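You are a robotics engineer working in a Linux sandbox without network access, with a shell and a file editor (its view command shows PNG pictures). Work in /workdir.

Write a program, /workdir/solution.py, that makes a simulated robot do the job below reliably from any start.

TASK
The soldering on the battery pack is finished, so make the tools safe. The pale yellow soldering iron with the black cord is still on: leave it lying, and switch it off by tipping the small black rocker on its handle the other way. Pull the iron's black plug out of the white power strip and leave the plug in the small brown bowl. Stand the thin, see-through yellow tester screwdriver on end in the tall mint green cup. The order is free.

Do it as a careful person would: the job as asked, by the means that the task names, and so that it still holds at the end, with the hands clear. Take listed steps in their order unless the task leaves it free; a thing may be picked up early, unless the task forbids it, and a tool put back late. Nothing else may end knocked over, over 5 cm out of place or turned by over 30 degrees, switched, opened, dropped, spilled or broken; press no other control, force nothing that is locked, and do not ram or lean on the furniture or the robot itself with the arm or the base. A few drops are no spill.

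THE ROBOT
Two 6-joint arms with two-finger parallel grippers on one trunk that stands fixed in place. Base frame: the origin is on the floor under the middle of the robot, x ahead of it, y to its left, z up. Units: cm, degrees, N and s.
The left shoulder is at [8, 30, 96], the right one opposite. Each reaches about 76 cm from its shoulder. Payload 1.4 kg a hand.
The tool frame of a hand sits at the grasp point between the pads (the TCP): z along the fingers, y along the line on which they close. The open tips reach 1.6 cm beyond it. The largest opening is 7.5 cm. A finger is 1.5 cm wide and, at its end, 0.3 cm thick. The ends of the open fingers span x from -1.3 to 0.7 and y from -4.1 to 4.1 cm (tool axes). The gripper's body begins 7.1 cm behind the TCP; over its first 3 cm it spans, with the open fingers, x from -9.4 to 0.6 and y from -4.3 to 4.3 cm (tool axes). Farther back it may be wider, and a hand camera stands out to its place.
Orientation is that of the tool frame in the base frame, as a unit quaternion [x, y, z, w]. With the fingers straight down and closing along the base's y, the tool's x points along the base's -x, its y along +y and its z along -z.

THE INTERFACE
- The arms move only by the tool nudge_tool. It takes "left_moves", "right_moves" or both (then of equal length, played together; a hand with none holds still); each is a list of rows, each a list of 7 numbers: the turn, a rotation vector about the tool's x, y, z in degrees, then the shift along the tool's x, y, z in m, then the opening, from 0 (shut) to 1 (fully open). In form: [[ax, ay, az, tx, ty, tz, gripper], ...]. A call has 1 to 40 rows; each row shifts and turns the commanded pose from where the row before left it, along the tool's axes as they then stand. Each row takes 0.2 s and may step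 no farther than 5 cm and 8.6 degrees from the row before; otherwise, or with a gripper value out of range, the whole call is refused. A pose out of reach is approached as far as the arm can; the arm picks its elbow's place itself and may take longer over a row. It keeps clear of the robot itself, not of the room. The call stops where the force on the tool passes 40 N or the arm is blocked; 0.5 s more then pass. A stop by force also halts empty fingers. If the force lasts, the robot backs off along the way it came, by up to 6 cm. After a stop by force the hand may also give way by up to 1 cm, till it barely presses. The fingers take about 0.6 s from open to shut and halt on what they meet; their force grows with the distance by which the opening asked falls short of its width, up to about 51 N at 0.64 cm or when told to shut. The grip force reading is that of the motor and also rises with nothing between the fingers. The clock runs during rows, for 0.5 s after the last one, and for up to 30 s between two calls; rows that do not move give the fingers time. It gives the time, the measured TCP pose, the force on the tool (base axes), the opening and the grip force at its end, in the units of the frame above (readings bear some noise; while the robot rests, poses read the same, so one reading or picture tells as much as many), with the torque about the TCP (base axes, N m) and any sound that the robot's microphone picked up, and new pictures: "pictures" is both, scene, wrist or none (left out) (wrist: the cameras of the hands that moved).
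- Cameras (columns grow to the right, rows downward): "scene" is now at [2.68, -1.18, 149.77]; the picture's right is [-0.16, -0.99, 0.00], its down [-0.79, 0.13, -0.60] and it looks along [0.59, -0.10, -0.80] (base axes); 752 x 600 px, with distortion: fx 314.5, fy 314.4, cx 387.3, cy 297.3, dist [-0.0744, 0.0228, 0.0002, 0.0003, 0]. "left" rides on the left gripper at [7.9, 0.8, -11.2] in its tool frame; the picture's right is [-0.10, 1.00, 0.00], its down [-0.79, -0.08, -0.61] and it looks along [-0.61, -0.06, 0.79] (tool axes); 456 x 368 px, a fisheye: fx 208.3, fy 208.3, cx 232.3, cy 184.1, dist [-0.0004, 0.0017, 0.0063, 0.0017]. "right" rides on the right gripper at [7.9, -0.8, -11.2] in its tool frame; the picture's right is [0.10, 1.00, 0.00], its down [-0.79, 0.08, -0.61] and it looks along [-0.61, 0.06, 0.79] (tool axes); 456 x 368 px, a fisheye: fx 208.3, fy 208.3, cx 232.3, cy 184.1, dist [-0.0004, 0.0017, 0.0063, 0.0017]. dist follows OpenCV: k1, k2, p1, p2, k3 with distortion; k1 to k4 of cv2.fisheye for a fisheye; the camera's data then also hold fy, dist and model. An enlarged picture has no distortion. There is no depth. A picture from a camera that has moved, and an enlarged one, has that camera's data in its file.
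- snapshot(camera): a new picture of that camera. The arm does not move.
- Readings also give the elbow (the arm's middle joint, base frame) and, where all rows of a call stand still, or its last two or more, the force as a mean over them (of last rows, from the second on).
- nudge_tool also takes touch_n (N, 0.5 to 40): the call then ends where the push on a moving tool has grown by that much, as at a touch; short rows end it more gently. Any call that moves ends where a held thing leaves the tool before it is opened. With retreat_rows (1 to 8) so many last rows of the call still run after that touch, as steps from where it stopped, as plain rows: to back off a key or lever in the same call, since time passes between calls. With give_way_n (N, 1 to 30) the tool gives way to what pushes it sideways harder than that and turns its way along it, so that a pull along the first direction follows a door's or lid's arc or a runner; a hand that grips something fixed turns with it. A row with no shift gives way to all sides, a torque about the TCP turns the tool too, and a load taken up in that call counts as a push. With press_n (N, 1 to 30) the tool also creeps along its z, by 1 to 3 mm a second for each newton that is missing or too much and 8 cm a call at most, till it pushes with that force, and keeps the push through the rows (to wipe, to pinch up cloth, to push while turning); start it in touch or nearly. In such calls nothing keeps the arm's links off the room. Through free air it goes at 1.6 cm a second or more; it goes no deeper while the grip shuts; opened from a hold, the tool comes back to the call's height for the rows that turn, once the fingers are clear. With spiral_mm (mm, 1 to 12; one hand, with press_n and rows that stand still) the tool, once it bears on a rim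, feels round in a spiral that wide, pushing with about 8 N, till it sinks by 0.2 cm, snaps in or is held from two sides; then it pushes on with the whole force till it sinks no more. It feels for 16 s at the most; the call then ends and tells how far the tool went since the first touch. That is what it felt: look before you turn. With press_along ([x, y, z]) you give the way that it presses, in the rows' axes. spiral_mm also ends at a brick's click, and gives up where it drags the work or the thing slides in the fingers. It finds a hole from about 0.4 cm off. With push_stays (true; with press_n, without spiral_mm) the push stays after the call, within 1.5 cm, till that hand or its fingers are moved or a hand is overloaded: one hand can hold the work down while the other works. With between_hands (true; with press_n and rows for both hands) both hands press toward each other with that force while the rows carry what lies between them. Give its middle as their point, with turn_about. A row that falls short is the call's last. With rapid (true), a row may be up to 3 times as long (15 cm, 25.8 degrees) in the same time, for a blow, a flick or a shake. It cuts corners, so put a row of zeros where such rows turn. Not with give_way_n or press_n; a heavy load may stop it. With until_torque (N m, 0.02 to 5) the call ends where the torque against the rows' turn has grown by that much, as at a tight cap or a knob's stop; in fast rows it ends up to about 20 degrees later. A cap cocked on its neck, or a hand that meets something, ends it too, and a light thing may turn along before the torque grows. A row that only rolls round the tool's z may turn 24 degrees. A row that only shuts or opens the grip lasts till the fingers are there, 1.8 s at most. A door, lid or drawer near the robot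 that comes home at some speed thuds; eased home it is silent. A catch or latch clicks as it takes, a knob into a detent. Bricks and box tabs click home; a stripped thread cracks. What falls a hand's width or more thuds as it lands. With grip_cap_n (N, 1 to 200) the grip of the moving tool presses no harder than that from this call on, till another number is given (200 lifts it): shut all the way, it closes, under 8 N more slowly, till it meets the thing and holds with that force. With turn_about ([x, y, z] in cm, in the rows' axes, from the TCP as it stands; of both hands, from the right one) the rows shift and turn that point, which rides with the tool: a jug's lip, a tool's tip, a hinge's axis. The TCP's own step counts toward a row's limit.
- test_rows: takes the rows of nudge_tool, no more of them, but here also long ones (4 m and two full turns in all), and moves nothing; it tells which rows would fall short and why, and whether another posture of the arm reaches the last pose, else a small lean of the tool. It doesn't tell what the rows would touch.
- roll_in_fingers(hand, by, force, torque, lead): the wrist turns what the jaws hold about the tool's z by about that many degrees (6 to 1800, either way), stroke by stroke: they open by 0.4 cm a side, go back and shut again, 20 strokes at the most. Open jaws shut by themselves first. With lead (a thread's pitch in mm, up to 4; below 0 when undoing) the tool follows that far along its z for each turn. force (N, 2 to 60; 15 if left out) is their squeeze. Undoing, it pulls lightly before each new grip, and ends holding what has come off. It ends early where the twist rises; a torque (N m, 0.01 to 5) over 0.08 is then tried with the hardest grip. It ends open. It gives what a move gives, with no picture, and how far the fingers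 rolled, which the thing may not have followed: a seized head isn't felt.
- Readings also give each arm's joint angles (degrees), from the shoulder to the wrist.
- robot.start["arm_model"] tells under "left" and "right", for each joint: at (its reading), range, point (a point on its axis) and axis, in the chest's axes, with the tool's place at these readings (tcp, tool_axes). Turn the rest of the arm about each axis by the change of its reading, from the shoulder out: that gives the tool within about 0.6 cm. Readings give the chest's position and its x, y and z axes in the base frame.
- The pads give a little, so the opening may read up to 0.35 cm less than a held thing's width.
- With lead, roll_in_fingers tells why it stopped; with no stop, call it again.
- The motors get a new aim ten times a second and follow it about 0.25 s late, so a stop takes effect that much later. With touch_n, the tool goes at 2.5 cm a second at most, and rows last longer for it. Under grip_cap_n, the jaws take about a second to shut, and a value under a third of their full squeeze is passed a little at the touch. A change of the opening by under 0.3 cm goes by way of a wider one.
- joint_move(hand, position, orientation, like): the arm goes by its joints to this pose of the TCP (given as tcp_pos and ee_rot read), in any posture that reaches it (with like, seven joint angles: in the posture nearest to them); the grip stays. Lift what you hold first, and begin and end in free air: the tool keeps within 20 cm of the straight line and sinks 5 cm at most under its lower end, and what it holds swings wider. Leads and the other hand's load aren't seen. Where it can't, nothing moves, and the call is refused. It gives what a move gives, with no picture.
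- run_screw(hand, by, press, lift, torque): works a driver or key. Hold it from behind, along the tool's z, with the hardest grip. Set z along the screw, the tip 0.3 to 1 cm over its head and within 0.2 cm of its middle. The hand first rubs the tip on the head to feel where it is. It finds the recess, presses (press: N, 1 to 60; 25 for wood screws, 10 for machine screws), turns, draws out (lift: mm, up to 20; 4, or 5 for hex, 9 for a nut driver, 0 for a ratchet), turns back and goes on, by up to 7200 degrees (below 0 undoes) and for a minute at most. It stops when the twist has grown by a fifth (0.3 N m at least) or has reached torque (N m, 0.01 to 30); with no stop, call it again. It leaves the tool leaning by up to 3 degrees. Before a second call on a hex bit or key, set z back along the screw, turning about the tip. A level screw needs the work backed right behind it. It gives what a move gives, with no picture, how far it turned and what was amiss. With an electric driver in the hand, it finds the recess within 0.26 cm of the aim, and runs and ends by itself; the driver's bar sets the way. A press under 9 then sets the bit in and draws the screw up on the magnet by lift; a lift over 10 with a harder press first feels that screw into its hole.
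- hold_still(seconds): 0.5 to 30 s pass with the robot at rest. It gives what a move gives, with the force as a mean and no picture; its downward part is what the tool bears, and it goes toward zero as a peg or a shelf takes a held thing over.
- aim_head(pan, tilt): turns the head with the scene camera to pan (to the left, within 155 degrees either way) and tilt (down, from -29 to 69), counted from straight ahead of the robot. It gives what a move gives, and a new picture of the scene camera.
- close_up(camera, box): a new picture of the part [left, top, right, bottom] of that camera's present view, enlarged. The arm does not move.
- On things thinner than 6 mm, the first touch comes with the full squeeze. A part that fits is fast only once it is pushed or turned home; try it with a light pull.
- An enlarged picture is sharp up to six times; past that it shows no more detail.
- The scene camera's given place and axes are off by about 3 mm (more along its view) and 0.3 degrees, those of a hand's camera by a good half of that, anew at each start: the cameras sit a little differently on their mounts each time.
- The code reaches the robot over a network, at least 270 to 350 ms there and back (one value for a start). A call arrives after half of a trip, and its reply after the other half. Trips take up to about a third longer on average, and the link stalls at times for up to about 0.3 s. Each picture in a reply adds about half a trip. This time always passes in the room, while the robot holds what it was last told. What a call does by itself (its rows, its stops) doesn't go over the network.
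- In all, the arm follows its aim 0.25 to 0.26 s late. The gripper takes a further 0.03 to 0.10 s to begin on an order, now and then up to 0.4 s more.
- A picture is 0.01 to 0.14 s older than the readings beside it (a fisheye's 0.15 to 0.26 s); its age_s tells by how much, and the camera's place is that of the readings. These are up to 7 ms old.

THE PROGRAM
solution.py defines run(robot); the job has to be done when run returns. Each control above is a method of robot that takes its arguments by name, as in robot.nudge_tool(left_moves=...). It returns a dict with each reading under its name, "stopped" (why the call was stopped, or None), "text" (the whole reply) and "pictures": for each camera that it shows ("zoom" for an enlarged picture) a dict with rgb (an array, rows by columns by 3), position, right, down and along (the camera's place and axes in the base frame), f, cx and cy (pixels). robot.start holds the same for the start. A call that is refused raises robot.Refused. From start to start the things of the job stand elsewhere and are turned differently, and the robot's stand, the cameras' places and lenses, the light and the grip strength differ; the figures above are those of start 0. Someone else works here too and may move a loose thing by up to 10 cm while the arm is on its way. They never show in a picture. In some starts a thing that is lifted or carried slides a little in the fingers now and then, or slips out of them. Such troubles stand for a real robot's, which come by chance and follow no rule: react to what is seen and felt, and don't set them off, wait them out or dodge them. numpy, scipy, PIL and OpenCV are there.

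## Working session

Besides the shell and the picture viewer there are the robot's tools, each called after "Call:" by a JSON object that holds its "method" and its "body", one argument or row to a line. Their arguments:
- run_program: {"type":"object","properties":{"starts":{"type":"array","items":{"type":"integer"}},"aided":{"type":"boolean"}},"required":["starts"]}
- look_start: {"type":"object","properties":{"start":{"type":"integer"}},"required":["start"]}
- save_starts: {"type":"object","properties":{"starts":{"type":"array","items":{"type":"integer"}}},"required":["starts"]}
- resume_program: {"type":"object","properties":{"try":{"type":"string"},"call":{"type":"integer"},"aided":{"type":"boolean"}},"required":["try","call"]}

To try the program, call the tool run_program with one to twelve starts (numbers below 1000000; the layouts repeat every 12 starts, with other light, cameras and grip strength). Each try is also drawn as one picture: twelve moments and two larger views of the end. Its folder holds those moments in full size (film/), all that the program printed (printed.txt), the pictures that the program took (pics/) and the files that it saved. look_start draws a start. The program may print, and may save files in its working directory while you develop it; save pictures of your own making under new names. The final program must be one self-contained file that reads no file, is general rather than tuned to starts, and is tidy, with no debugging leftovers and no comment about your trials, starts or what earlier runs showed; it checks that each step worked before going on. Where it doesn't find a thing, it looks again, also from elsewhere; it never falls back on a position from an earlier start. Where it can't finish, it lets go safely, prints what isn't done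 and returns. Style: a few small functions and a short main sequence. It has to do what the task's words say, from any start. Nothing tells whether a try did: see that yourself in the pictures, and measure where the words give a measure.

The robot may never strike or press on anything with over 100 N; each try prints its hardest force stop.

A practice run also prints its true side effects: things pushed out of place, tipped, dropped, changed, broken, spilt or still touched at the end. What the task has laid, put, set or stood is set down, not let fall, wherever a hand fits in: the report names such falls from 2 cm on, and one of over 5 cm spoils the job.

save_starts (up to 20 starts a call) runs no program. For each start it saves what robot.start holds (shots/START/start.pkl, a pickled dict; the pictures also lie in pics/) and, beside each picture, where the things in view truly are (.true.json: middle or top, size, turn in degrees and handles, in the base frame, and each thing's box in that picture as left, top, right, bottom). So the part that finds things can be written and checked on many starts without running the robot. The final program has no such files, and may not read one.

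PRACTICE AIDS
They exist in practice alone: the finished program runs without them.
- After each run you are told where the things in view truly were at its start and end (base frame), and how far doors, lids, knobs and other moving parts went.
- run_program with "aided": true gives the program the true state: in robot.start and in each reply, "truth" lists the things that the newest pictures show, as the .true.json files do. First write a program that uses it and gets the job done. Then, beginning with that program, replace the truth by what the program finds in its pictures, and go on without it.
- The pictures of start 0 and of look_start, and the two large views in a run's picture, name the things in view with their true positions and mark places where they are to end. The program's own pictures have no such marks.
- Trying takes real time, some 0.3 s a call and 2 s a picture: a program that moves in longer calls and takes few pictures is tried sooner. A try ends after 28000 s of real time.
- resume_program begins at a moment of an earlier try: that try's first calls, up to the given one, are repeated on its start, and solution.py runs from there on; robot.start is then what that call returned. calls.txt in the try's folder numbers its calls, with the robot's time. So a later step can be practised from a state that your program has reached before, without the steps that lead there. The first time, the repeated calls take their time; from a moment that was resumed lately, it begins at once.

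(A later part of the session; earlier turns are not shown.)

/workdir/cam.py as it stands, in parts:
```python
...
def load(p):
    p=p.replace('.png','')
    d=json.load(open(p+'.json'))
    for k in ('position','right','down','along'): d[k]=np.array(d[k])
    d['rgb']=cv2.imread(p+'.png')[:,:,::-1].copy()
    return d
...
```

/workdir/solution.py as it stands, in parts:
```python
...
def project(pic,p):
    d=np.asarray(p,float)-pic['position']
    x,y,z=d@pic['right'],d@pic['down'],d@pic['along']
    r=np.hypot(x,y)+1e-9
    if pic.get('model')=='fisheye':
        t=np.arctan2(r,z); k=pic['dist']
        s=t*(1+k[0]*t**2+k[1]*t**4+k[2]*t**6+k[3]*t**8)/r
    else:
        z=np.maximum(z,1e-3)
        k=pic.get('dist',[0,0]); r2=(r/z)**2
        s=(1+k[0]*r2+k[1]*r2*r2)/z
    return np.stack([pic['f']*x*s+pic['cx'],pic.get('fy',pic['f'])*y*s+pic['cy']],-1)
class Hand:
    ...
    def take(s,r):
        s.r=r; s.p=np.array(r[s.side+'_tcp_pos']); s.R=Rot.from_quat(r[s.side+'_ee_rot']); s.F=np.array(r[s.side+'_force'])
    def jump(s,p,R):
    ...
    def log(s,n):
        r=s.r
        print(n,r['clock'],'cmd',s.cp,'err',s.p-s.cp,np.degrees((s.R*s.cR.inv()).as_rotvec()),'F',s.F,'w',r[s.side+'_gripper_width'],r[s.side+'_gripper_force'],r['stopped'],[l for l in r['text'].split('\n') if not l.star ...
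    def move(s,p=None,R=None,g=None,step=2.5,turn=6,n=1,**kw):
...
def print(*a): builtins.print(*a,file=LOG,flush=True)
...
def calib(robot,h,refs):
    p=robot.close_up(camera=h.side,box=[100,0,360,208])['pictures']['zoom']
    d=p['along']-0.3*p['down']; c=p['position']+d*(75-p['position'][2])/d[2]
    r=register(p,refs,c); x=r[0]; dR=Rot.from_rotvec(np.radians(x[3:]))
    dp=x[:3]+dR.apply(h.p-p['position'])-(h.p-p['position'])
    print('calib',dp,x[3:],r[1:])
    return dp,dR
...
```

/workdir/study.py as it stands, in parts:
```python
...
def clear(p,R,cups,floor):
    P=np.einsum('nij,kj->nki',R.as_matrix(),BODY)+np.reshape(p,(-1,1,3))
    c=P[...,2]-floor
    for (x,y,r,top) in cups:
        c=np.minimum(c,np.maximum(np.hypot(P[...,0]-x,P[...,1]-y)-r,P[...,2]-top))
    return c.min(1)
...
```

View /workdir/pics/a.png

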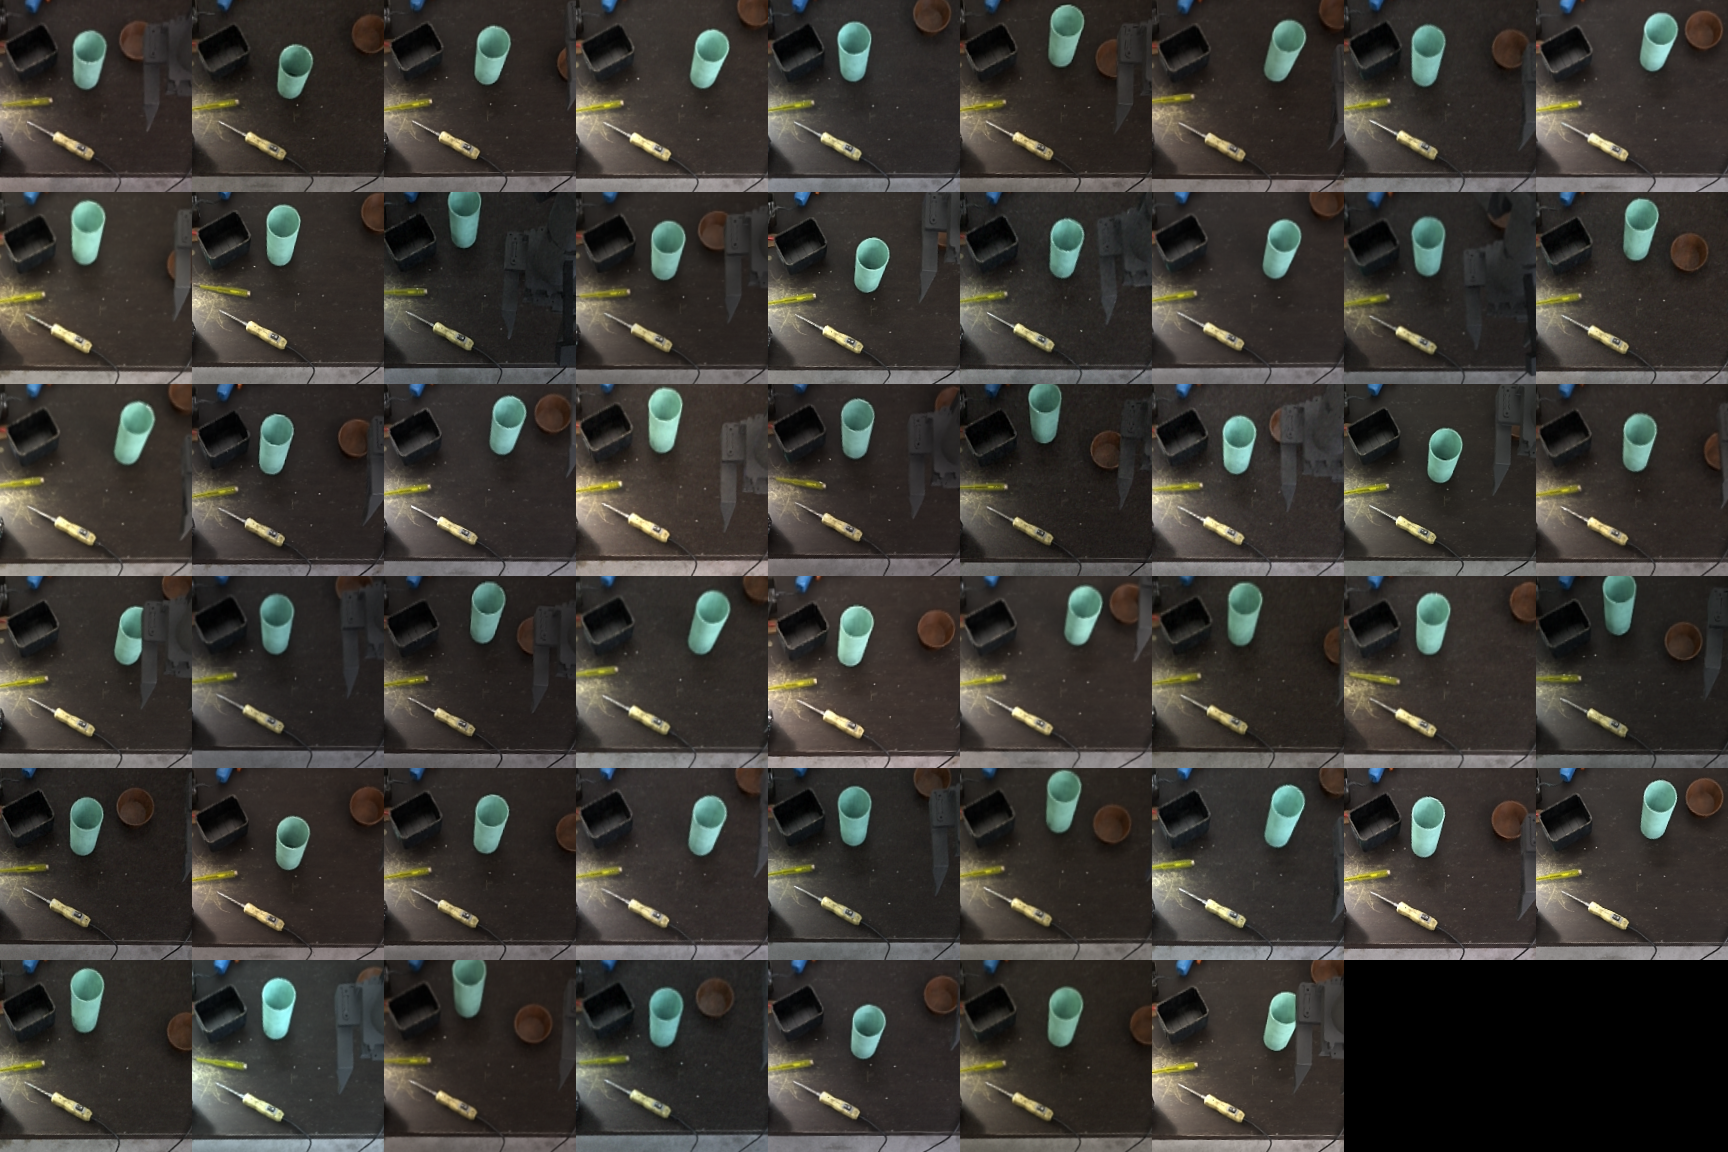

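```bash
cd /workdir; cat > main.py <<'E'
"""Make the soldering tools safe: iron off, its plug in the bowl, the tester in the cup.

Things are found by colour and shape in the head camera's pictures. The hands' readings are
corrected by matching the bench's grain between the head camera and the hand cameras.
Lengths are in cm and angles in degrees, in the base frame unless said otherwise.
"""
from collections import namedtuple
from itertools import product

import cv2
import numpy as np
from scipy.optimize import least_squares, minimize
from scipy.spatial.transform import Rotation

UP = np.array([0.0, 0.0, 1.0])
BENCH = 75.0                # height of the bench top
CLUTTER = BENCH + 4.7       # top of the things that lie about on it
ROCKER = BENCH + 2.45       # middle of the rocker on the lying iron
STRIP = BENCH + 3.1         # top of the power strip
CELL = 0.08                 # size of a pixel in the flattened views

# Colours as (hue, saturation, value) from and to.
MINT = (135, 0.14, 0.25), (190, 0.6, 1)
BROWN = (8, 0.37, 0.12), (34, 0.9, 0.75)
YELLOW = (49, 0.5, 0.25), (72, 1, 1)
PALE_YELLOW = (34, 0.17, 0.45), (68, 0.65, 1)
ORANGE = (10, 0.6, 0.3), (38, 1, 1)
WHITE = (0, 0, 0.5), (360, 0.22, 1)

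Vessel = namedtuple("Vessel", "colour foot rim height")
CUP = Vessel(MINT, 3.3, 3.65, 9.2)
BOWL = Vessel(BROWN, 3.5, 4.5, 2.7)
Thing = namedtuple("Thing", "pos axis")
TESTER_HALF = 7.4           # half the tester's length
PLUG_FOOT = 3.0             # from where the plug is held to the ends of its pins

# The arm: upper arm, forearm, wrist link, and the wrist's centre in the tool frame.
UPPER, FORE, LINK, WRIST = 26.4, 25.24, 7.4, np.array([-4.4, 0, -16.65])
JOINT_LOW = np.array([-120, -88, 0, -74.2, -88, -118])
JOINT_HIGH = np.array([120, 118, 161, 101.8, 88, 118])
# Points on the hand's outside in the tool frame: the fingers, then body, motor and camera.
FINGERS = np.array([[x, side * y, z] for side in (-1, 1) for x, y, z in
                    [(-1.4, 1, 0.9), (-2.3, 1.1, 0), (-3.4, 1.3, -1.1), (-4.5, 1.6, -2.2), (-5.6, 2, -3.3),
                     (0.6, 1.2, 0), (0.6, 1.8, -2), (0.6, 2.6, -4)]])
BODY = np.array([*product((-9.8, -7, -4.4, -2, 0.6), (-5, -2.5, 0, 2.5, 5), (-5.6, -8.3)),
                 *product((-7.5, -4.4, -1.3), (-3, 0, 3), (-12, -16, -20)),
                 *product((1.5, 3.5, 5.5), (0,), (-11.8,))])
CAMERA = np.array([[8.3 + x, y, z - 11.8] for y in (-1.9, 0, 1.9) for x, z in [(1.5, 0), (0, 1.5), (-1.5, 0), (0, -1.5)]])


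class Setback(Exception):
    """This go at a step has failed; the step is begun afresh."""


def need(value, otherwise):
    if value is None or value is False or value is np.False_:
        raise Setback(otherwise)
    return value


def turn(axes, angles):
    return Rotation.from_euler(axes, angles, degrees=True)


def heading(vector):
    return np.degrees(np.arctan2(vector[1], vector[0]))


def apart(a, b):
    return np.linalg.norm((a - b)[..., :2], axis=-1)


def choices(*ranges):
    return np.array(list(product(*ranges)), float).T


# ---------------------------------------------------------------- pictures

def project(pic, points):
    """Pixel coordinates of points; those behind the camera land far outside the picture."""
    x, y, z = np.moveaxis((points - pic["position"]) @ np.array([pic["right"], pic["down"], pic["along"]]).T, -1, 0)
    radius = np.hypot(x, y) + 1e-9
    out = np.arctan2(radius, z) if pic.get("model") == "fisheye" else radius / np.maximum(z, radius / 5)
    k = pic.get("dist", [])[:4 if pic.get("model") == "fisheye" else 2]
    scale = pic["f"] * out / radius * (1 + sum(c * out ** (2 * i + 2) for i, c in enumerate(k)))
    return np.stack([x * scale + pic["cx"], y * scale + pic["cy"]], -1).astype(np.float32)


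def sheet(centre, half, axes=np.eye(3)[:2]):
    """A square grid of points on a plane, level unless other axes are given."""
    ticks = np.arange(-half, half, CELL)
    return centre + ticks[:, None, None] * axes[0] + ticks[None, :, None] * axes[1]


def flatten(pics, grid):
    """What the pictures show at the grid's points, as RGB from 0 to 1; black where unseen."""
    image = np.zeros(grid.shape, np.float32)
    for pic in pics:
        pixels = project(pic, grid)
        seen = ((pixels > 1) & (pixels < np.array(pic["rgb"].shape[1::-1]) - 2)).all(-1)
        image[seen] = cv2.remap(pic["rgb"].astype(np.float32) / 255, pixels, None, cv2.INTER_LINEAR)[seen]
    return image


def coloured(image, colour):
    hsv = cv2.cvtColor(cv2.GaussianBlur(image, (0, 0), 0.8), cv2.COLOR_RGB2HSV)
    return ((hsv >= colour[0]) & (hsv <= colour[1])).all(-1)


def morph(mask, operation, size):
    disc = cv2.getStructuringElement(cv2.MORPH_ELLIPSE, (int(size / CELL) | 1,) * 2)
    return cv2.morphologyEx(mask.astype(np.uint8), operation, disc) > 0


def blobs(mask, least, most):
    """Masks of the connected patches with an area in this range (cm2), largest first."""
    _, labels, stats, _ = cv2.connectedComponentsWithStats(mask.astype(np.uint8))
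    areas = stats[:, cv2.CC_STAT_AREA] * CELL ** 2
    return [labels == i for i in np.argsort(-areas) if i and least < areas[i] < most]


def hull(mask):
    outline = cv2.convexHull(cv2.findNonZero(mask.astype(np.uint8)))
    return cv2.fillConvexPoly(np.zeros(mask.shape, np.uint8), outline, 1) > 0


def extent(points):
    """Middle, long axis, length and mean width of a flat patch of grid points."""
    mean = points.mean(0)
    axis = np.linalg.svd(points - mean, full_matrices=False)[2][0]
    low, high = np.percentile((points - mean) @ axis, [0.2, 99.8])
    return mean + axis * (low + high) / 2, axis, high - low, len(points) * CELL ** 2 / (high - low)


def level(grid, height):
    return grid * [1, 1, 0] + height * UP


# ---------------------------------------------------------------- finding things

def find_vessel(vessel, pics, area):
    """The foot's middle of the cup or the bowl, by fitting its outline to a patch of its colour."""
    grid, eye = level(area, BENCH + vessel.height), pics[0]["position"]
    part = np.linspace(0, 1, 7)[:, None]
    shrink = (eye[2] - BENCH - vessel.height) / (eye[2] - BENCH - part * vessel.height)
    radii = (vessel.foot + part * (vessel.rim - vessel.foot)) * shrink

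    def cover(xy, points):
        outside = (apart(points, (eye[:2] + (xy - eye[:2]) * shrink)[:, None]) - radii).min(0)
        return np.clip(0.5 - outside / 0.3, 0, 1).sum()

    fits = []
    for blob in blobs(morph(coloured(flatten(pics, grid), vessel.colour), cv2.MORPH_CLOSE, 1.3), 20, 200):
        points = grid[::2, ::2, :2][hull(blob)[::2, ::2]]
        first = points.mean(0) + [[0, 0], [2, 0], [0, 2]]
        fit = minimize(lambda xy: -cover(xy, points), first[0], method="Nelder-Mead", options={"initial_simplex": first})
        whole = cover(fit.x, sheet(np.r_[fit.x, 0], 14)[::2, ::2, :2].reshape(-1, 2))
        fits.append((-fit.fun / (whole + len(points) + fit.fun), *fit.x))
    dbg("vessel", vessel.height, np.round(sorted(fits)[::-1][:3], 2).tolist())  #DBG
    return np.r_[max(fits)[1:], BENCH] if fits and max(fits)[0] > 0.8 else None


def find_cup(pics, area):
    return find_vessel(CUP, pics, area)


def find_bowl(pics, area):
    return find_vessel(BOWL, pics, area)


def find_tester(pics, area):
    """The lying tester: its middle, and its axis from the handle to the tip."""
    grid = level(area, BENCH + 0.65)
    for blob in blobs(morph(coloured(flatten(pics, grid), YELLOW), cv2.MORPH_CLOSE, 0.6), 5, 22):
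        middle, axis, length, width = extent(grid[blob])
        dbg("tester?", middle, axis, length, width)  #DBG
        if 9.5 < length < 14 and width < 1.6:
            axis = axis * np.sign((middle - grid[blob].mean(0)) @ axis)
            return Thing(middle + axis * (TESTER_HALF - 0.7 - length / 2), axis)
    return None


def find_rocker(pics, area):
    """The rocker on the iron's handle: its middle, and its axis toward the 'off' end by the cord."""
    grid = level(area, ROCKER)
    image = flatten(pics, grid)
    for blob in blobs(morph(coloured(image, PALE_YELLOW), cv2.MORPH_OPEN, 0.3), 11, 36):
        handle = hull(blob)
        middle, axis, length, width = extent(grid[handle])
        dark = image.max(-1) < 0.5 * np.median(image[blob].max(-1))
        inner = morph(handle, cv2.MORPH_ERODE, 0.4)
        rockers = blobs(morph(morph(dark & inner, cv2.MORPH_CLOSE, 0.3), cv2.MORPH_OPEN, 0.6), 0.9, 3.2)
        dbg("iron?", middle, axis, length, width, [r.sum() * CELL ** 2 for r in rockers])  #DBG
        if 8 < length < 11.5 and 1.8 < width < 3.6 and rockers:
            rocker = grid[hull(rockers[0])].mean(0)
            return Thing(rocker, axis * np.sign((rocker - middle) @ axis))
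    return None


def lamp_is_dark(pics, rocker):
    """The pilot lamp at the handle's front glows white while the iron is on, and is orange when off."""
    lamp = coloured(flatten(pics, sheet(rocker.pos - 5.2 * rocker.axis, 1.0)), ORANGE)
    dbg("lamp", lamp.sum() * CELL ** 2)  #DBG
    return lamp.sum() * CELL ** 2 > 0.05


def find_plug(pics, area):
    """The plug standing in the strip: where to hold it, and the axis along the strip."""
    grid = level(area, STRIP)
    image = flatten(pics, grid)
    for blob in blobs(morph(coloured(image, WHITE), cv2.MORPH_CLOSE, 0.8), 90, 450):
        strip = hull(blob)
        _, (a, b), angle = cv2.minAreaRect(cv2.findNonZero(strip.astype(np.uint8)))
        along = turn("z", -angle if a < b else 90 - angle).apply([1, 0, 0])
        dark = morph(strip & (image.max(-1) < 0.5 * np.median(image[blob].max(-1))), cv2.MORPH_OPEN, 1.3)
        plugs = blobs(dark, 2.5, 14)
        dbg("strip?", grid[strip].mean(0), along, a * CELL, b * CELL, [p.sum() * CELL ** 2 for p in plugs])  #DBG
        if 18 < max(a, b) * CELL < 36 and max(a, b) > 2 * min(a, b) and plugs:
            points, back = grid[plugs[0]], np.cross(along, UP)
            back *= np.sign((points[0] - pics[0]["position"]) @ back)
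            depth = points @ back - (points @ back).min()
            return Thing(points[depth < 0.6].mean(0) + 0.45 * back + 1.6 * UP, along)
    return None


def plug_in_bowl(pics, bowl):
    grid = sheet(bowl + 1.2 * UP, 4)
    image = flatten(pics, grid)
    black = morph((image[..., 0] < 1.25 * image[..., 2]) & (apart(grid, bowl) < 3.9), cv2.MORPH_OPEN, 1.0)
    dbg("in bowl", black.sum() * CELL ** 2)  #DBG
    return bool(blobs(black, 2.5, 20))


def tester_in_cup(pics, cup):
    grid = sheet(cup + CUP.height * UP, 4)
    yellow = coloured(flatten(pics, grid), YELLOW) & (apart(grid, cup) < CUP.rim)
    dbg("in cup", yellow.sum() * CELL ** 2)  #DBG
    return yellow.sum() * CELL ** 2 > 0.4


# ---------------------------------------------------------------- the bench

def grain(image):
    """The fine texture of a flattened view, whatever its brightness."""
    grey = np.log(image.mean(-1) + 0.03)
    return np.clip(cv2.GaussianBlur(grey, (0, 0), 1.2) - cv2.GaussianBlur(grey, (0, 0), 5), -0.08, 0.15)


def moved(pic, shift, rot):
    return dict(pic, position=pic["position"] + shift, **{k: rot.apply(pic[k]) for k in ("right", "down", "along")})


def match_grain(image, reference, grid, search):
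    """Pairs of bench points at which the two flattened views show the same grain."""
    seen = morph(image.any(-1) & reference.any(-1), cv2.MORPH_ERODE, 3.5)
    image, reference, pairs, far = grain(image), grain(reference), [], 20 + search
    for i, j in product(range(far, len(grid) - far, 14), repeat=2):
        if seen[i, j]:
            scores = cv2.matchTemplate(reference[i - far:i + far, j - far:j + far],
                                       image[i - 20:i + 20, j - 20:j + 20], cv2.TM_CCOEFF_NORMED)
            _, score, _, (dj, di) = cv2.minMaxLoc(scores)
            if score > 0.45 and 0 < di < 2 * search and 0 < dj < 2 * search:
                pairs.append((grid[i, j], grid[i + di - search, j + dj - search]))
    if len(pairs) < 20:
        return None
    pairs = np.array(pairs)
    agree = cv2.findHomography(pairs[:, 0, :2], pairs[:, 1, :2], cv2.RANSAC, 0.15)[1].ravel() > 0
    dbg("  grain", search, agree.sum(), len(pairs)) if search < 6 or agree.sum() < 20 else 0  #DBG
    return pairs[agree] if agree.sum() >= 20 else None


class Bench:
    """The bench as the head camera last saw it with the arms out of the way."""

    def __init__(self, robot):
        self.robot, self.cup = robot, None

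    def survey(self, pan):
        self.view = self.robot.aim_head(pan=pan, tilt=52)["pictures"]["scene"]
        self.area = sheet(turn("z", pan).apply([54, 0, BENCH]), 46)
        u, v = project(self.view, self.area.mean((0, 1)))
        self.pics = [self.zoom(u + du, v + dv) for du, dv in product((-88, 88), (-50, 70))]
        image = cv2.GaussianBlur(flatten(self.pics, self.area), (0, 0), 2) + 0.01
        tone = np.log(np.dstack([image[..., 0] / image[..., 2], image[..., 1]]))
        bare = (np.abs(tone - np.median(tone[image.min(-1) > 0.02], 0)) < [0.13, 0.6]).all(-1)
        bare = morph(morph(bare, cv2.MORPH_OPEN, 0.5), cv2.MORPH_CLOSE, 1.2)
        self.room = cv2.distanceTransform(bare.astype(np.uint8), cv2.DIST_L2, 5) * CELL
        dbgimg("room", np.where(bare[..., None], image * 2, image + [0.4, 0, 0])[::-2, ::-2])  #DBG

    def zoom(self, u, v):
        box = [int(u - 90), int(v - 72), int(u + 90), int(v + 72)]
        return self.robot.close_up(camera="scene", box=box)["pictures"]["zoom"]

    def look_at(self, point):
        return self.zoom(*project(self.view, point))

    def locate(self, pic):
        """How a hand camera's picture must be shifted and turned to agree with the bench's grain."""
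        ahead = pic["along"] - 0.3 * pic["down"]
        ahead[2] = min(ahead[2], -0.5)
        grid = sheet(pic["position"] + ahead * (BENCH - pic["position"][2]) / ahead[2], 16)
        reference, error = flatten(self.pics, grid), np.zeros(6)
        for search in (40, 12, 5):
            rot = Rotation.from_rotvec(error[3:], degrees=True)
            pairs = match_grain(flatten([moved(pic, error[:3], rot)], grid), reference, grid, search)
            if pairs is None:
                return None
            rays = rot.inv().apply(pairs[:, 0] - pic["position"] - error[:3])

            def misfit(e):
                eye, ray = pic["position"] + e[:3], Rotation.from_rotvec(e[3:], degrees=True).apply(rays)
                hits = eye + ray * (BENCH - eye[2]) / ray[:, 2:]
                return np.r_[(hits - pairs[:, 1])[:, :2].ravel() / 0.1, e[:3] / 1.5, e[3:] / 4]

            error = least_squares(misfit, error, loss="soft_l1").x
        return (error[:3], Rotation.from_rotvec(error[3:], degrees=True)) if np.abs(error / [3, 3, 3, 9, 9, 9]).max() < 1 else None

    def clearance(self, pos, rot, held=np.zeros((0, 3))):
        """For each hand pose, the least gap between the hand and the bench, the clutter or the cup."""
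        points = np.einsum("nij,kj->nki", rot.as_matrix(), np.r_[FINGERS, BODY, CAMERA, held]) + pos[:, None]
        cell = np.clip(((points - self.area[0, 0]) / CELL).astype(int), 0, len(self.area) - 1)
        gap = np.minimum(np.maximum(self.room[cell[..., 0], cell[..., 1]], points[..., 2] - CLUTTER), points[..., 2] - BENCH)
        gap[:, :len(FINGERS)] = np.inf
        if self.cup is not None:
            gap = np.minimum(gap, np.maximum(apart(points, self.cup) - CUP.rim, points[..., 2] - self.cup_top))
        return gap.min(1)


# ---------------------------------------------------------------- the arms

class Arm:
    """One arm, moved by poses as they truly are: its readings plus their measured error."""

    def __init__(self, robot, side, bench):
        self.robot, self.side, self.bench, self.reply = robot, side, bench, robot.start
        self.base = np.array([6.0, 30.0 if side == "left" else -30.0, 96.0])
        self.shift_error, self.turn_error = np.zeros(3), Rotation.identity()
        self.opening, self.held = 1.0, None

    @property
    def pos(self):
        return self.reply[self.side + "_tcp_pos"] + self.shift_error

    @property
    def rot(self):
        return self.turn_error * Rotation.from_quat(self.reply[self.side + "_ee_rot"])

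    @property
    def width(self):
        return self.reply[self.side + "_gripper_width"]

    def joints(self, pos, rot):
        """Joint angles for hand poses, and how many degrees each pose keeps from the arm's limits."""
        rot = self.turn_error.inv() * rot
        x, y, z = np.atleast_2d(pos - self.shift_error + rot.apply(WRIST) - self.base).T
        yaw = np.arctan2(y, x)
        pitch, swing, roll = (Rotation.from_euler("z", -yaw[:, None]) * rot).as_euler("YXZ").T
        out, z = np.hypot(x, y) - 2 - LINK * np.sin(pitch), z - LINK * np.cos(pitch)
        elbow = np.arccos(np.clip((out ** 2 + z ** 2 - UPPER ** 2 - FORE ** 2) / (2 * UPPER * FORE), -1, 1))
        shoulder = np.arctan2(out, z) - np.arctan2(FORE * np.sin(elbow), UPPER + FORE * np.cos(elbow))
        angles = np.degrees(np.c_[yaw, shoulder, elbow, pitch % (2 * np.pi) - shoulder - elbow, swing, roll])
        spare = np.minimum(angles - JOINT_LOW, JOINT_HIGH - angles).min(1)
        return angles, np.minimum(spare, 6 * (UPPER + FORE - np.hypot(out, z)))

    def poses(self, angles):
        pitches = np.radians(np.cumsum(angles[:, 1:4], 1))
        wrist = np.c_[2 + np.sin(pitches) @ [UPPER, FORE, LINK], np.zeros(len(angles)), np.cos(pitches) @ [UPPER, FORE, LINK]]
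        yaw = turn("z", angles[:, :1])
        rot = yaw * turn("YXZ", np.c_[angles[:, 1:4].sum(1), angles[:, 4:]])
        return self.base + yaw.apply(wrist) - rot.apply(WRIST) + self.shift_error, self.turn_error * rot

    def rate(self, pos, rot, lifts):
        """How safe hand poses are, up to 2: in reach at all these lifts, and clear of everything."""
        spare = np.min([self.joints(pos + lift * UP, rot)[1] for lift in lifts], 0)
        return np.minimum(np.minimum(spare / 4, self.bench.clearance(pos, rot)), 2)

    def send(self, steps, **options):
        rows = [[*map(float, step), self.opening] for step in steps]
        for first in range(0, len(rows), 40):
            self.reply = self.robot.nudge_tool(**{self.side + "_moves": rows[first:first + 40]}, **options)
            dbgmove(self, len(rows))  #DBG
            if self.held is not None and self.width < 0.2:
                self.held = None
                raise Setback("it slipped out of the fingers")
            if self.reply["stopped"] or "out of reach" in self.reply["text"]:
                return False
        return True

    def follow(self, pos, rot, pace, **options):
        """Go along a dense path from the present pose, at `pace` cm a row."""
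        turns = np.degrees((rot[:-1].inv() * rot[1:]).magnitude())
        way = np.r_[0, np.cumsum(np.maximum(np.linalg.norm(np.diff(pos, axis=0), axis=1), turns / 2))]
        ease = (1 - np.cos(np.linspace(0, np.pi, int(1.6 * way[-1] / pace) + 3))) / 2
        stops = np.minimum(np.searchsorted(way, ease * way[-1]), len(way) - 1)
        pos, rot = pos[stops], rot[stops]
        return self.send(np.c_[(rot[:-1].inv() * rot[1:]).as_rotvec(degrees=True),
                               rot[:-1].inv().apply(np.diff(pos, axis=0)) / 100], **options)

    def line(self, pos, rot=None, pace=1.5, **options):
        part = np.linspace(0, 1, 300)[:, None]
        change = np.zeros(3) if rot is None else (self.rot.inv() * rot).as_rotvec()
        return self.follow(self.pos + part * (pos - self.pos), self.rot * Rotation.from_rotvec(part * change), pace, **options)

    def settle(self, pos, rot, within):
        """Go to a pose, and make up for what the soft joints leave short."""
        for _ in range(5):
            need(self.line(pos, rot), "the hand was stopped")
            if np.linalg.norm(self.pos - pos) < within:
                return

    def swing(self, goal):
        """Go to these joint angles, with the shoulder raised on the way as far as is needed to pass."""
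        start, part = self.joints(self.pos, self.rot)[0][0], np.linspace(0, 1, 600)[:, None]
        held, paths = np.zeros((0, 3)) if self.held is None else self.held, []
        for rise in (0, 4, 8, 12, 17, 23, 30):
            ramp = 0.2 if rise else 1e-6
            angles = start + (goal - start) * np.clip((part - ramp / 2) / (1 - ramp), 0, 1)
            angles[:, 1:2] -= rise * np.minimum(np.minimum(part, 1 - part) / ramp, 1)
            pos, rot = self.poses(angles)
            gap = self.bench.clearance(pos, rot, held) if hasattr(self.bench, "room") else np.full(2, 9)
            paths.append((min(gap.min(), gap[0] - 0.3, gap[-1] - 0.3, 3.5) - rise / 1000, rise, pos, rot))
        _, rise, pos, rot = max(paths, key=lambda path: path[0])
        dbg("swing", start, goal, rise, _)  #DBG
        need(self.follow(pos, rot, 3.6 if self.held is None else 2.4), "the arm was stopped on its way")

    def travel(self, pos, rot):
        self.swing(self.joints(pos, rot)[0][0])

    def park(self):
        goal = np.array([45 if self.side == "left" else -70, 5, 75, 85, 0, 0])
        if np.abs(self.joints(self.pos, self.rot)[0][0] - goal).max() > 6:
            self.swing(goal)

    def grip(self, width):
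        self.held, self.opening = None, width / 7.5
        self.send(np.zeros((4, 6)))

    def look(self):
        """A picture from the hand, with its true place; the readings' error is measured by it."""
        pic = self.robot.close_up(camera=self.side, box=[100, 0, 360, 208])["pictures"]["zoom"]
        lever = self.pos - self.shift_error - pic["position"]
        pic = moved(pic, self.shift_error + lever - self.turn_error.apply(lever), self.turn_error)
        found = self.bench.locate(pic)
        if found is not None:
            lever = self.pos - pic["position"]
            self.shift_error = self.shift_error + found[0] + found[1].apply(lever) - lever
            self.turn_error = found[1] * self.turn_error
            pic = moved(pic, *found)
        dbg("look", self.side, found is not None, self.shift_error, self.turn_error.as_rotvec(degrees=True))  #DBG
        return pic


class Workplace:
    def __init__(self, robot):
        self.bench = Bench(robot)
        self.arms = [Arm(robot, side, self.bench) for side in ("right", "left")]

    def find(self, finder, name):
        """Look for a thing with the head, turning it to the sides if need be."""
        for pan in (-12, 15, -40):
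            if pan != -12:
                self.bench.survey(pan)
            found = finder(self.bench.pics, self.bench.area)
            dbg("FOUND", name, found)  #DBG
            if found is not None:
                return found
        raise Setback(f"the {name} is not to be seen")

    def survey(self):
        for arm in self.arms:
            arm.park()
        self.bench.survey(-12)
        self.bench.cup = find_cup(self.bench.pics, self.bench.area)
        self.bench.cup_top = BENCH + CUP.height


def best(arm, pos, rot, lifts, cost):
    """The safest of these hand poses, their cost counted in."""
    safety = arm.rate(pos, rot, lifts)
    i = np.argmax(safety - cost - 5 * (safety < 0.3))
    dbg("best", arm.side, pos[i], rot[i].as_euler("ZYZ", degrees=True), safety[i], cost[i])  #DBG
    need(safety[i] > 0, "there is no safe way for the hand")
    return pos[i], rot[i]


def pointing(headings, tilts):
    """Hand orientations: the fingers lean from straight down by the tilt, toward the heading."""
    return turn("ZY", np.c_[headings, 180 - tilts])


def recheck(arm, finder, near):
    """Look at a thing again from close by, as it may have been moved in the meantime."""
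    area = sheet(near, 18)
    found = finder([arm.look()], area)
    found = finder([arm.bench.look_at(near)], area) if found is None else found
    dbg("RECHECK", found)  #DBG
    return need(found, "it is no longer where it was")


# ---------------------------------------------------------------- the steps

def switch_off(place):
    rocker = place.find(find_rocker, "iron")
    if lamp_is_dark(place.bench.pics, rocker):
        return True
    arm = place.arms[0]
    side, twist, tilt = choices((-90, 90), range(-30, 31, 10), (0, 10, 20))

    def plan(rocker):
        rot = pointing(heading(rocker.axis) + side + twist, tilt)
        return best(arm, rocker.pos + 0.55 * rocker.axis + 0.15 * UP - rot.apply(1.6 * UP), rot, (0, 6), abs(twist) / 40 + tilt / 20)

    arm.grip(0)
    pos, rot = plan(rocker)
    arm.travel(pos + 6 * UP, rot)
    seen = recheck(arm, find_rocker, rocker.pos)
    need(apart(seen.pos, rocker.pos) < 2, "the iron was moved")
    pos, rot = plan(seen)
    arm.settle(pos + 2 * UP, rot, 0.3)
    arm.look()
    arm.settle(pos + 0.7 * UP, rot, 0.12)
    dbgpic(arm, [180, 110, 280, 190])  #DBG
    arm.line(pos - 1.4 * UP, pace=0.4)
    dbgpic(arm, [180, 110, 280, 190])  #DBG
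    arm.line(pos + 8 * UP)
    return False


def unplug(place):
    bowl = place.find(find_bowl, "bowl")
    if plug_in_bowl(place.bench.pics, bowl):
        return True
    plug = place.find(find_plug, "plug")
    arm = place.arms[0]
    bearing, tilt = choices(range(-90, 91, 3), range(20, 66, 2))

    def plan(plug):
        rot = pointing(bearing, tilt)
        askew = abs((bearing - heading(plug.axis) + 45) % 90 - 45)
        return best(arm, plug.pos - rot.apply(0.4 * UP), rot, (0, 9), askew / 20 + tilt / 200)

    arm.grip(5)
    pos, rot = plan(plug)
    arm.travel(pos + 8 * UP, rot)
    arm.look()
    pos, rot = plan(plug)
    arm.settle(pos + 4.5 * UP, rot, 0.5)
    seen = recheck(arm, find_plug, plug.pos)
    arm.settle(pos + 1.5 * UP, rot, 0.3)
    arm.settle(pos, rot, 0.3)
    arm.grip(0)
    dbgpic(arm, [160, 100, 300, 212])  #DBG
    need(1.2 < arm.width < 3, "the fingers missed the plug")
    upright = arm.rot
    arm.held = upright.inv().apply([plug.pos - PLUG_FOOT * UP - arm.pos])
    arm.line(arm.pos + 9 * UP, pace=0.8)
    need(arm.pos[2] > pos[2] + 2.5, "the plug did not come out")

    bearing, lean = choices(range(-90, 91, 5), range(-10, 46, 5))
    grasp_bearing = heading(upright.apply(UP))

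    def plan(bowl):
        tipped = turn("ZYZ", np.c_[bearing, lean, np.full(len(lean), -grasp_bearing)])
        rot = tipped * upright
        foot = bowl + 0.4 * UP - tipped.apply(UP) * [1, 1, 0] * PLUG_FOOT
        return best(arm, foot - rot.apply(arm.held[0]), rot, (0, 7), abs(bearing - grasp_bearing) / 100 - lean / 60)

    for _ in range(3):
        pos, rot = plan(bowl)
        arm.travel(pos + 7 * UP, rot)
        bowl, before = recheck(arm, find_bowl, bowl), bowl
        if apart(bowl, before) < 1.5:
            break
    pos, rot = plan(bowl)
    arm.settle(pos + 3 * UP, rot, 0.6)
    arm.settle(pos, rot, 0.4)
    dbgpic(arm, [130, 70, 330, 230])  #DBG
    arm.grip(4)
    dbgpic(arm, [130, 70, 330, 230])  #DBG
    arm.line(arm.pos + 8 * UP)
    return False


def stand_poses(arm, cup, grip, way):
    """Hand poses that stand a rod in the cup, given a point on it and its downward way in the tool frame."""
    spin, lean, toward = choices(range(0, 360, 10), (0, 8, 16, 24), range(0, 360, 45))
    tipped = turn("ZYZ", np.c_[toward, lean, -toward])
    rot = tipped * turn("z", spin[:, None]) * Rotation.align_vectors([-UP], [way])[0]
    foot = cup + 0.5 * UP - tipped.apply(UP) * [4, 4, 0]
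    return foot - rot.apply(grip), rot, lean / 30


def stow_tester(place):
    cup = place.find(find_cup, "cup")
    if tester_in_cup(place.bench.pics, cup):
        return True
    tester = place.find(find_tester, "tester")

    def plan(tester, arms):
        options = []
        for arm, end, facing, tilt in product(arms, (1, -1), (0, 180), range(-10, 41, 5)):
            way = turn("y", tilt).apply([1.0, 0, 0]) * (1 if facing else -1) if False else None
            axis = end * tester.axis
            twist, bank = choices((-10, 0, 10), (-12, -6, 0, 6, 12))
            rot = turn("ZXY", np.c_[heading(axis) + twist, bank, np.full(len(bank), 180 - tilt)]) * turn("z", facing)
            way = turn("z", facing).inv().apply(turn("y", tilt - 180).apply([1, 0, 0]))
            tip = 1.6 * np.cos(np.radians(tilt)) + 0.55 * abs(np.sin(np.radians(tilt))) + 0.1
            depth = (tip - 0.65) / np.cos(np.radians(tilt))
            pos = tester.pos - 4.5 * axis - rot.apply(depth * UP)
            score = arm.rate(pos, rot, (0, 5)) - abs(twist) / 40 - abs(bank) / 30
            i = np.argmax(score)
            if score[i] > -0.5:
                foot = depth * UP + (4.5 + TESTER_HALF) * way
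                p, r, cost = stand_poses(arm, cup, foot, way)
                total = min(score[i], np.max(arm.rate(p, r, (0, 12)) - cost))
                options.append((total - 0.5 * (end < 0) - 0.3 * (facing != 0) - 0.3 * (arm.side == "left"), arm, pos[i], rot[i], foot, way, (end, facing, tilt, twist[i], bank[i])))
        options.sort(key=lambda o: -o[0])
        dbg("grasps", [(round(o[0], 2), o[1].side, *map(float, o[-1])) for o in options[:4]])  #DBG
        need(bool(options), "there is no safe way to take the tester")
        return options[0][1:6]

    arm, pos, rot, foot, way = plan(tester, place.arms)
    arm.grip(3.2)
    arm.travel(pos + 7 * UP, rot)
    seen = recheck(arm, find_tester, tester.pos)
    need(apart(seen.pos, tester.pos) < 2, "the tester was moved")
    arm, pos, rot, foot, way = plan(tester, [arm])
    arm.settle(pos + 2.5 * UP, rot, 0.4)
    arm.look()
    arm.settle(pos + 1 * UP, rot, 0.3)
    arm.settle(pos, rot, 0.2)
    arm.grip(0)
    dbgpic(arm, [130, 70, 330, 230])  #DBG
    need(0.3 < arm.width < 1.9, "the fingers missed the tester")
    arm.held = np.array([foot - way * d for d in np.linspace(0, 2 * TESTER_HALF, 8)])
    arm.line(arm.pos + 6 * UP)

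    def plan(cup):
        p, r, cost = stand_poses(arm, cup, foot, way)
        return best(arm, p, r, (0, 12), cost)

    pos, rot = plan(cup)
    arm.travel(pos + 12 * UP, rot)
    cup = recheck(arm, find_cup, cup)
    dbgscene(arm, arm.pos - 8 * UP)  #DBG
    pos, rot = plan(cup)
    over = pos + 11 * UP + (cup - pos - rot.apply(foot)) * [1, 1, 0]
    arm.settle(over, rot, 0.6)
    arm.settle(pos, rot, 0.4)
    dbgscene(arm, arm.pos - 4 * UP)  #DBG
    arm.grip(4)
    arm.line(arm.pos - arm.rot.apply(5 * UP) + 2 * UP)
    dbgscene(arm, arm.pos - 4 * UP)  #DBG
    place.bench.cup_top = BENCH + 15
    return False


def run(robot):
    place = Workplace(robot)
    place.survey()
    for step in (switch_off, unplug, stow_tester):
        for attempt in range(3):
            try:
                if step(place):
                    break
            except Setback as setback:
                print(f"{step.__name__}: {setback}")
                dbg("SETBACK", setback)  #DBG
            place.survey()
        else:
            print("Not done:", step.__name__)
E
cat > dbg.py <<'E'
_LOG = open("log.txt", "w")
_N = [0]
np.set_printoptions(precision=2, suppress=True, linewidth=250, legacy="1.25")
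def dbg(*a):
    print(*[round(float(v), 2) if isinstance(v, (float, np.floating)) else v for v in a], file=_LOG, flush=True)
def dbgimg(name, im):
    _N[0] += 1
    cv2.imwrite(f"{name}_{_N[0]}.jpg", np.clip(im[..., ::-1] * 255, 0, 255).astype(np.uint8))
def dbgmove(arm, n):
    r = arm.reply
    extra = [l for l in r["text"].split("\n") if not l.startswith(("left_", "right_", "chest", "head", "clock", "right joints", "left joints"))]
    dbg("  mv", r["clock"], arm.side[0], n, arm.pos, "F", np.array(r[arm.side + "_force"]), "w", arm.width, r["stopped"] or "", *extra)
def dbgpic(arm, box):
    arm.robot.close_up(camera=arm.side, box=box)
def dbgscene(arm, p):
    arm.bench.look_at(p)
E
cat > build.sh <<'E'
#!/bin/bash
# dev build: debug helpers appended; "final": debug lines stripped
cd /workdir
if [ "$1" = final ]; then grep -v '#DBG' main.py > solution.py; else cat main.py dbg.py > solution.py; fi
python3 -m py_compile solution.py
E
chmod +x build.sh; ./build.sh
cat > t.py <<'E'
import solution as S, cam, numpy as np, cv2, time
S.dbg=lambda *a: print('   ',*[round(float(v),2) if isinstance(v,(float,np.floating)) else v for v in a])
for s in (0,6,11):
    P=f'runs/004_start{s}/pics/'
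    pics=[cam.load(P+f'00{i}_zoom') for i in (5,6,4,3)]
    area=S.sheet(np.array([54,-12,75.]),46)
    for f in (S.find_cup,S.find_bowl,S.find_tester,S.find_rocker,S.find_plug):
        t=time.time(); r=f(pics,area); print(s,f.__name__,r,round(time.time()-t,1))
        if f is S.find_rocker and r: S.lamp_is_dark(pics,r)
E
python3 t.py
```

```text
    vessel 9.2 [[0.96, 54.41, -7.9]]
0 find_cup [54.41 -7.9  75.  ] 0.8
    vessel 2.7 [[0.96, 61.29, -20.38]]
0 find_bowl [ 61.29 -20.38  75.  ] 0.6
    tester? [47.36  7.11 75.65] [ 0.07 -1.   -0.  ] 11.58 1.22
0 find_tester Thing(pos=array([47.29,  8.02, 75.65]), axis=array([-0.07,  1.  ,  0.  ])) 0.5
    iron? [42.54  9.34 77.45] [ 0.02  1.   -0.  ] 9.2 4.28 []
    iron? [35.87 -4.7  77.45] [0.47 0.88 0.  ] 10.13 2.7 [1.2352]
0 find_rocker Thing(pos=array([35.19, -6.44, 77.45]), axis=array([-0.47, -0.88, -0.  ])) 0.6
    lamp 0.0
    strip? [ 24.76 -16.09  78.1 ] [0.01 1.   0.  ] 47.2 9.55 []
    strip? [ 68.19 -46.7   78.1 ] [ 0. -1.  0.] 8.48 22.96 [7.936]
0 find_plug Thing(pos=array([ 69.67, -40.83,  79.7 ]), axis=array([ 0., -1.,  0.])) 0.7
    vessel 9.2 [[0.96, 61.32, -22.57]]
6 find_cup [ 61.32 -22.57  75.  ] 0.5
    vessel 2.7 [[0.92, 73.79, -36.63]]
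6 find_bowl [ 73.79 -36.63  75.  ] 0.5
    tester? [53.15  4.65 75.65] [ 0.1  -0.99 -0.  ] 11.68 1.34
6 find_tester Thing(pos=array([53.07,  5.5 , 75.65]), axis=array([-0.1 ,  0.99,  0.  ])) 0.5
    iron? [40.5  -9.44 77.45] [0.47 0.88 0.  ] 10.15 2.72 []
6 find_rocker None 0.6
    strip? [ 29.54 -21.07  78.1 ] [0.02 1.   0.  ] 40.01 8.04 []
    strip? [46.18 13.08 78.1 ] [0.72 0.7  0.  ] 21.16 14.75 [8.9792, 8.7424]
    strip? [ 72.77 -49.25  78.1 ] [ 0. -1.  0.] 8.72 18.16 [8.32]
6 find_plug Thing(pos=array([ 74.39, -45.8 ,  79.7 ]), axis=array([ 0., -1.,  0.])) 0.9
    vessel 9.2 [[0.96, 62.96, -1.45]]
11 find_cup [62.96 -1.45 75.  ] 0.5
    vessel 2.7 [[0.92, 56.14, -17.29]]
11 find_bowl [ 56.14 -17.29  75.  ] 0.5
    tester? [48.2  14.28 75.65] [-0.01  1.   -0.  ] 11.6 1.13
11 find_tester Thing(pos=array([48.19, 15.18, 75.65]), axis=array([-0.01,  1.  , -0.  ])) 0.4
    iron? [36.51  1.   77.45] [ 0.47  0.88 -0.  ] 10.2 2.51 [2.2336]
11 find_rocker Thing(pos=array([35.99, -0.78, 77.45]), axis=array([-0.47, -0.88,  0.  ])) 0.5
    lamp 0.0
    strip? [ 69.29 -43.45  78.1 ] [ 0. -1.  0.] 8.48 28.56 [8.198400000000001]
11 find_plug Thing(pos=array([ 70.64, -34.88,  79.7 ]), axis=array([ 0., -1.,  0.])) 0.5
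```

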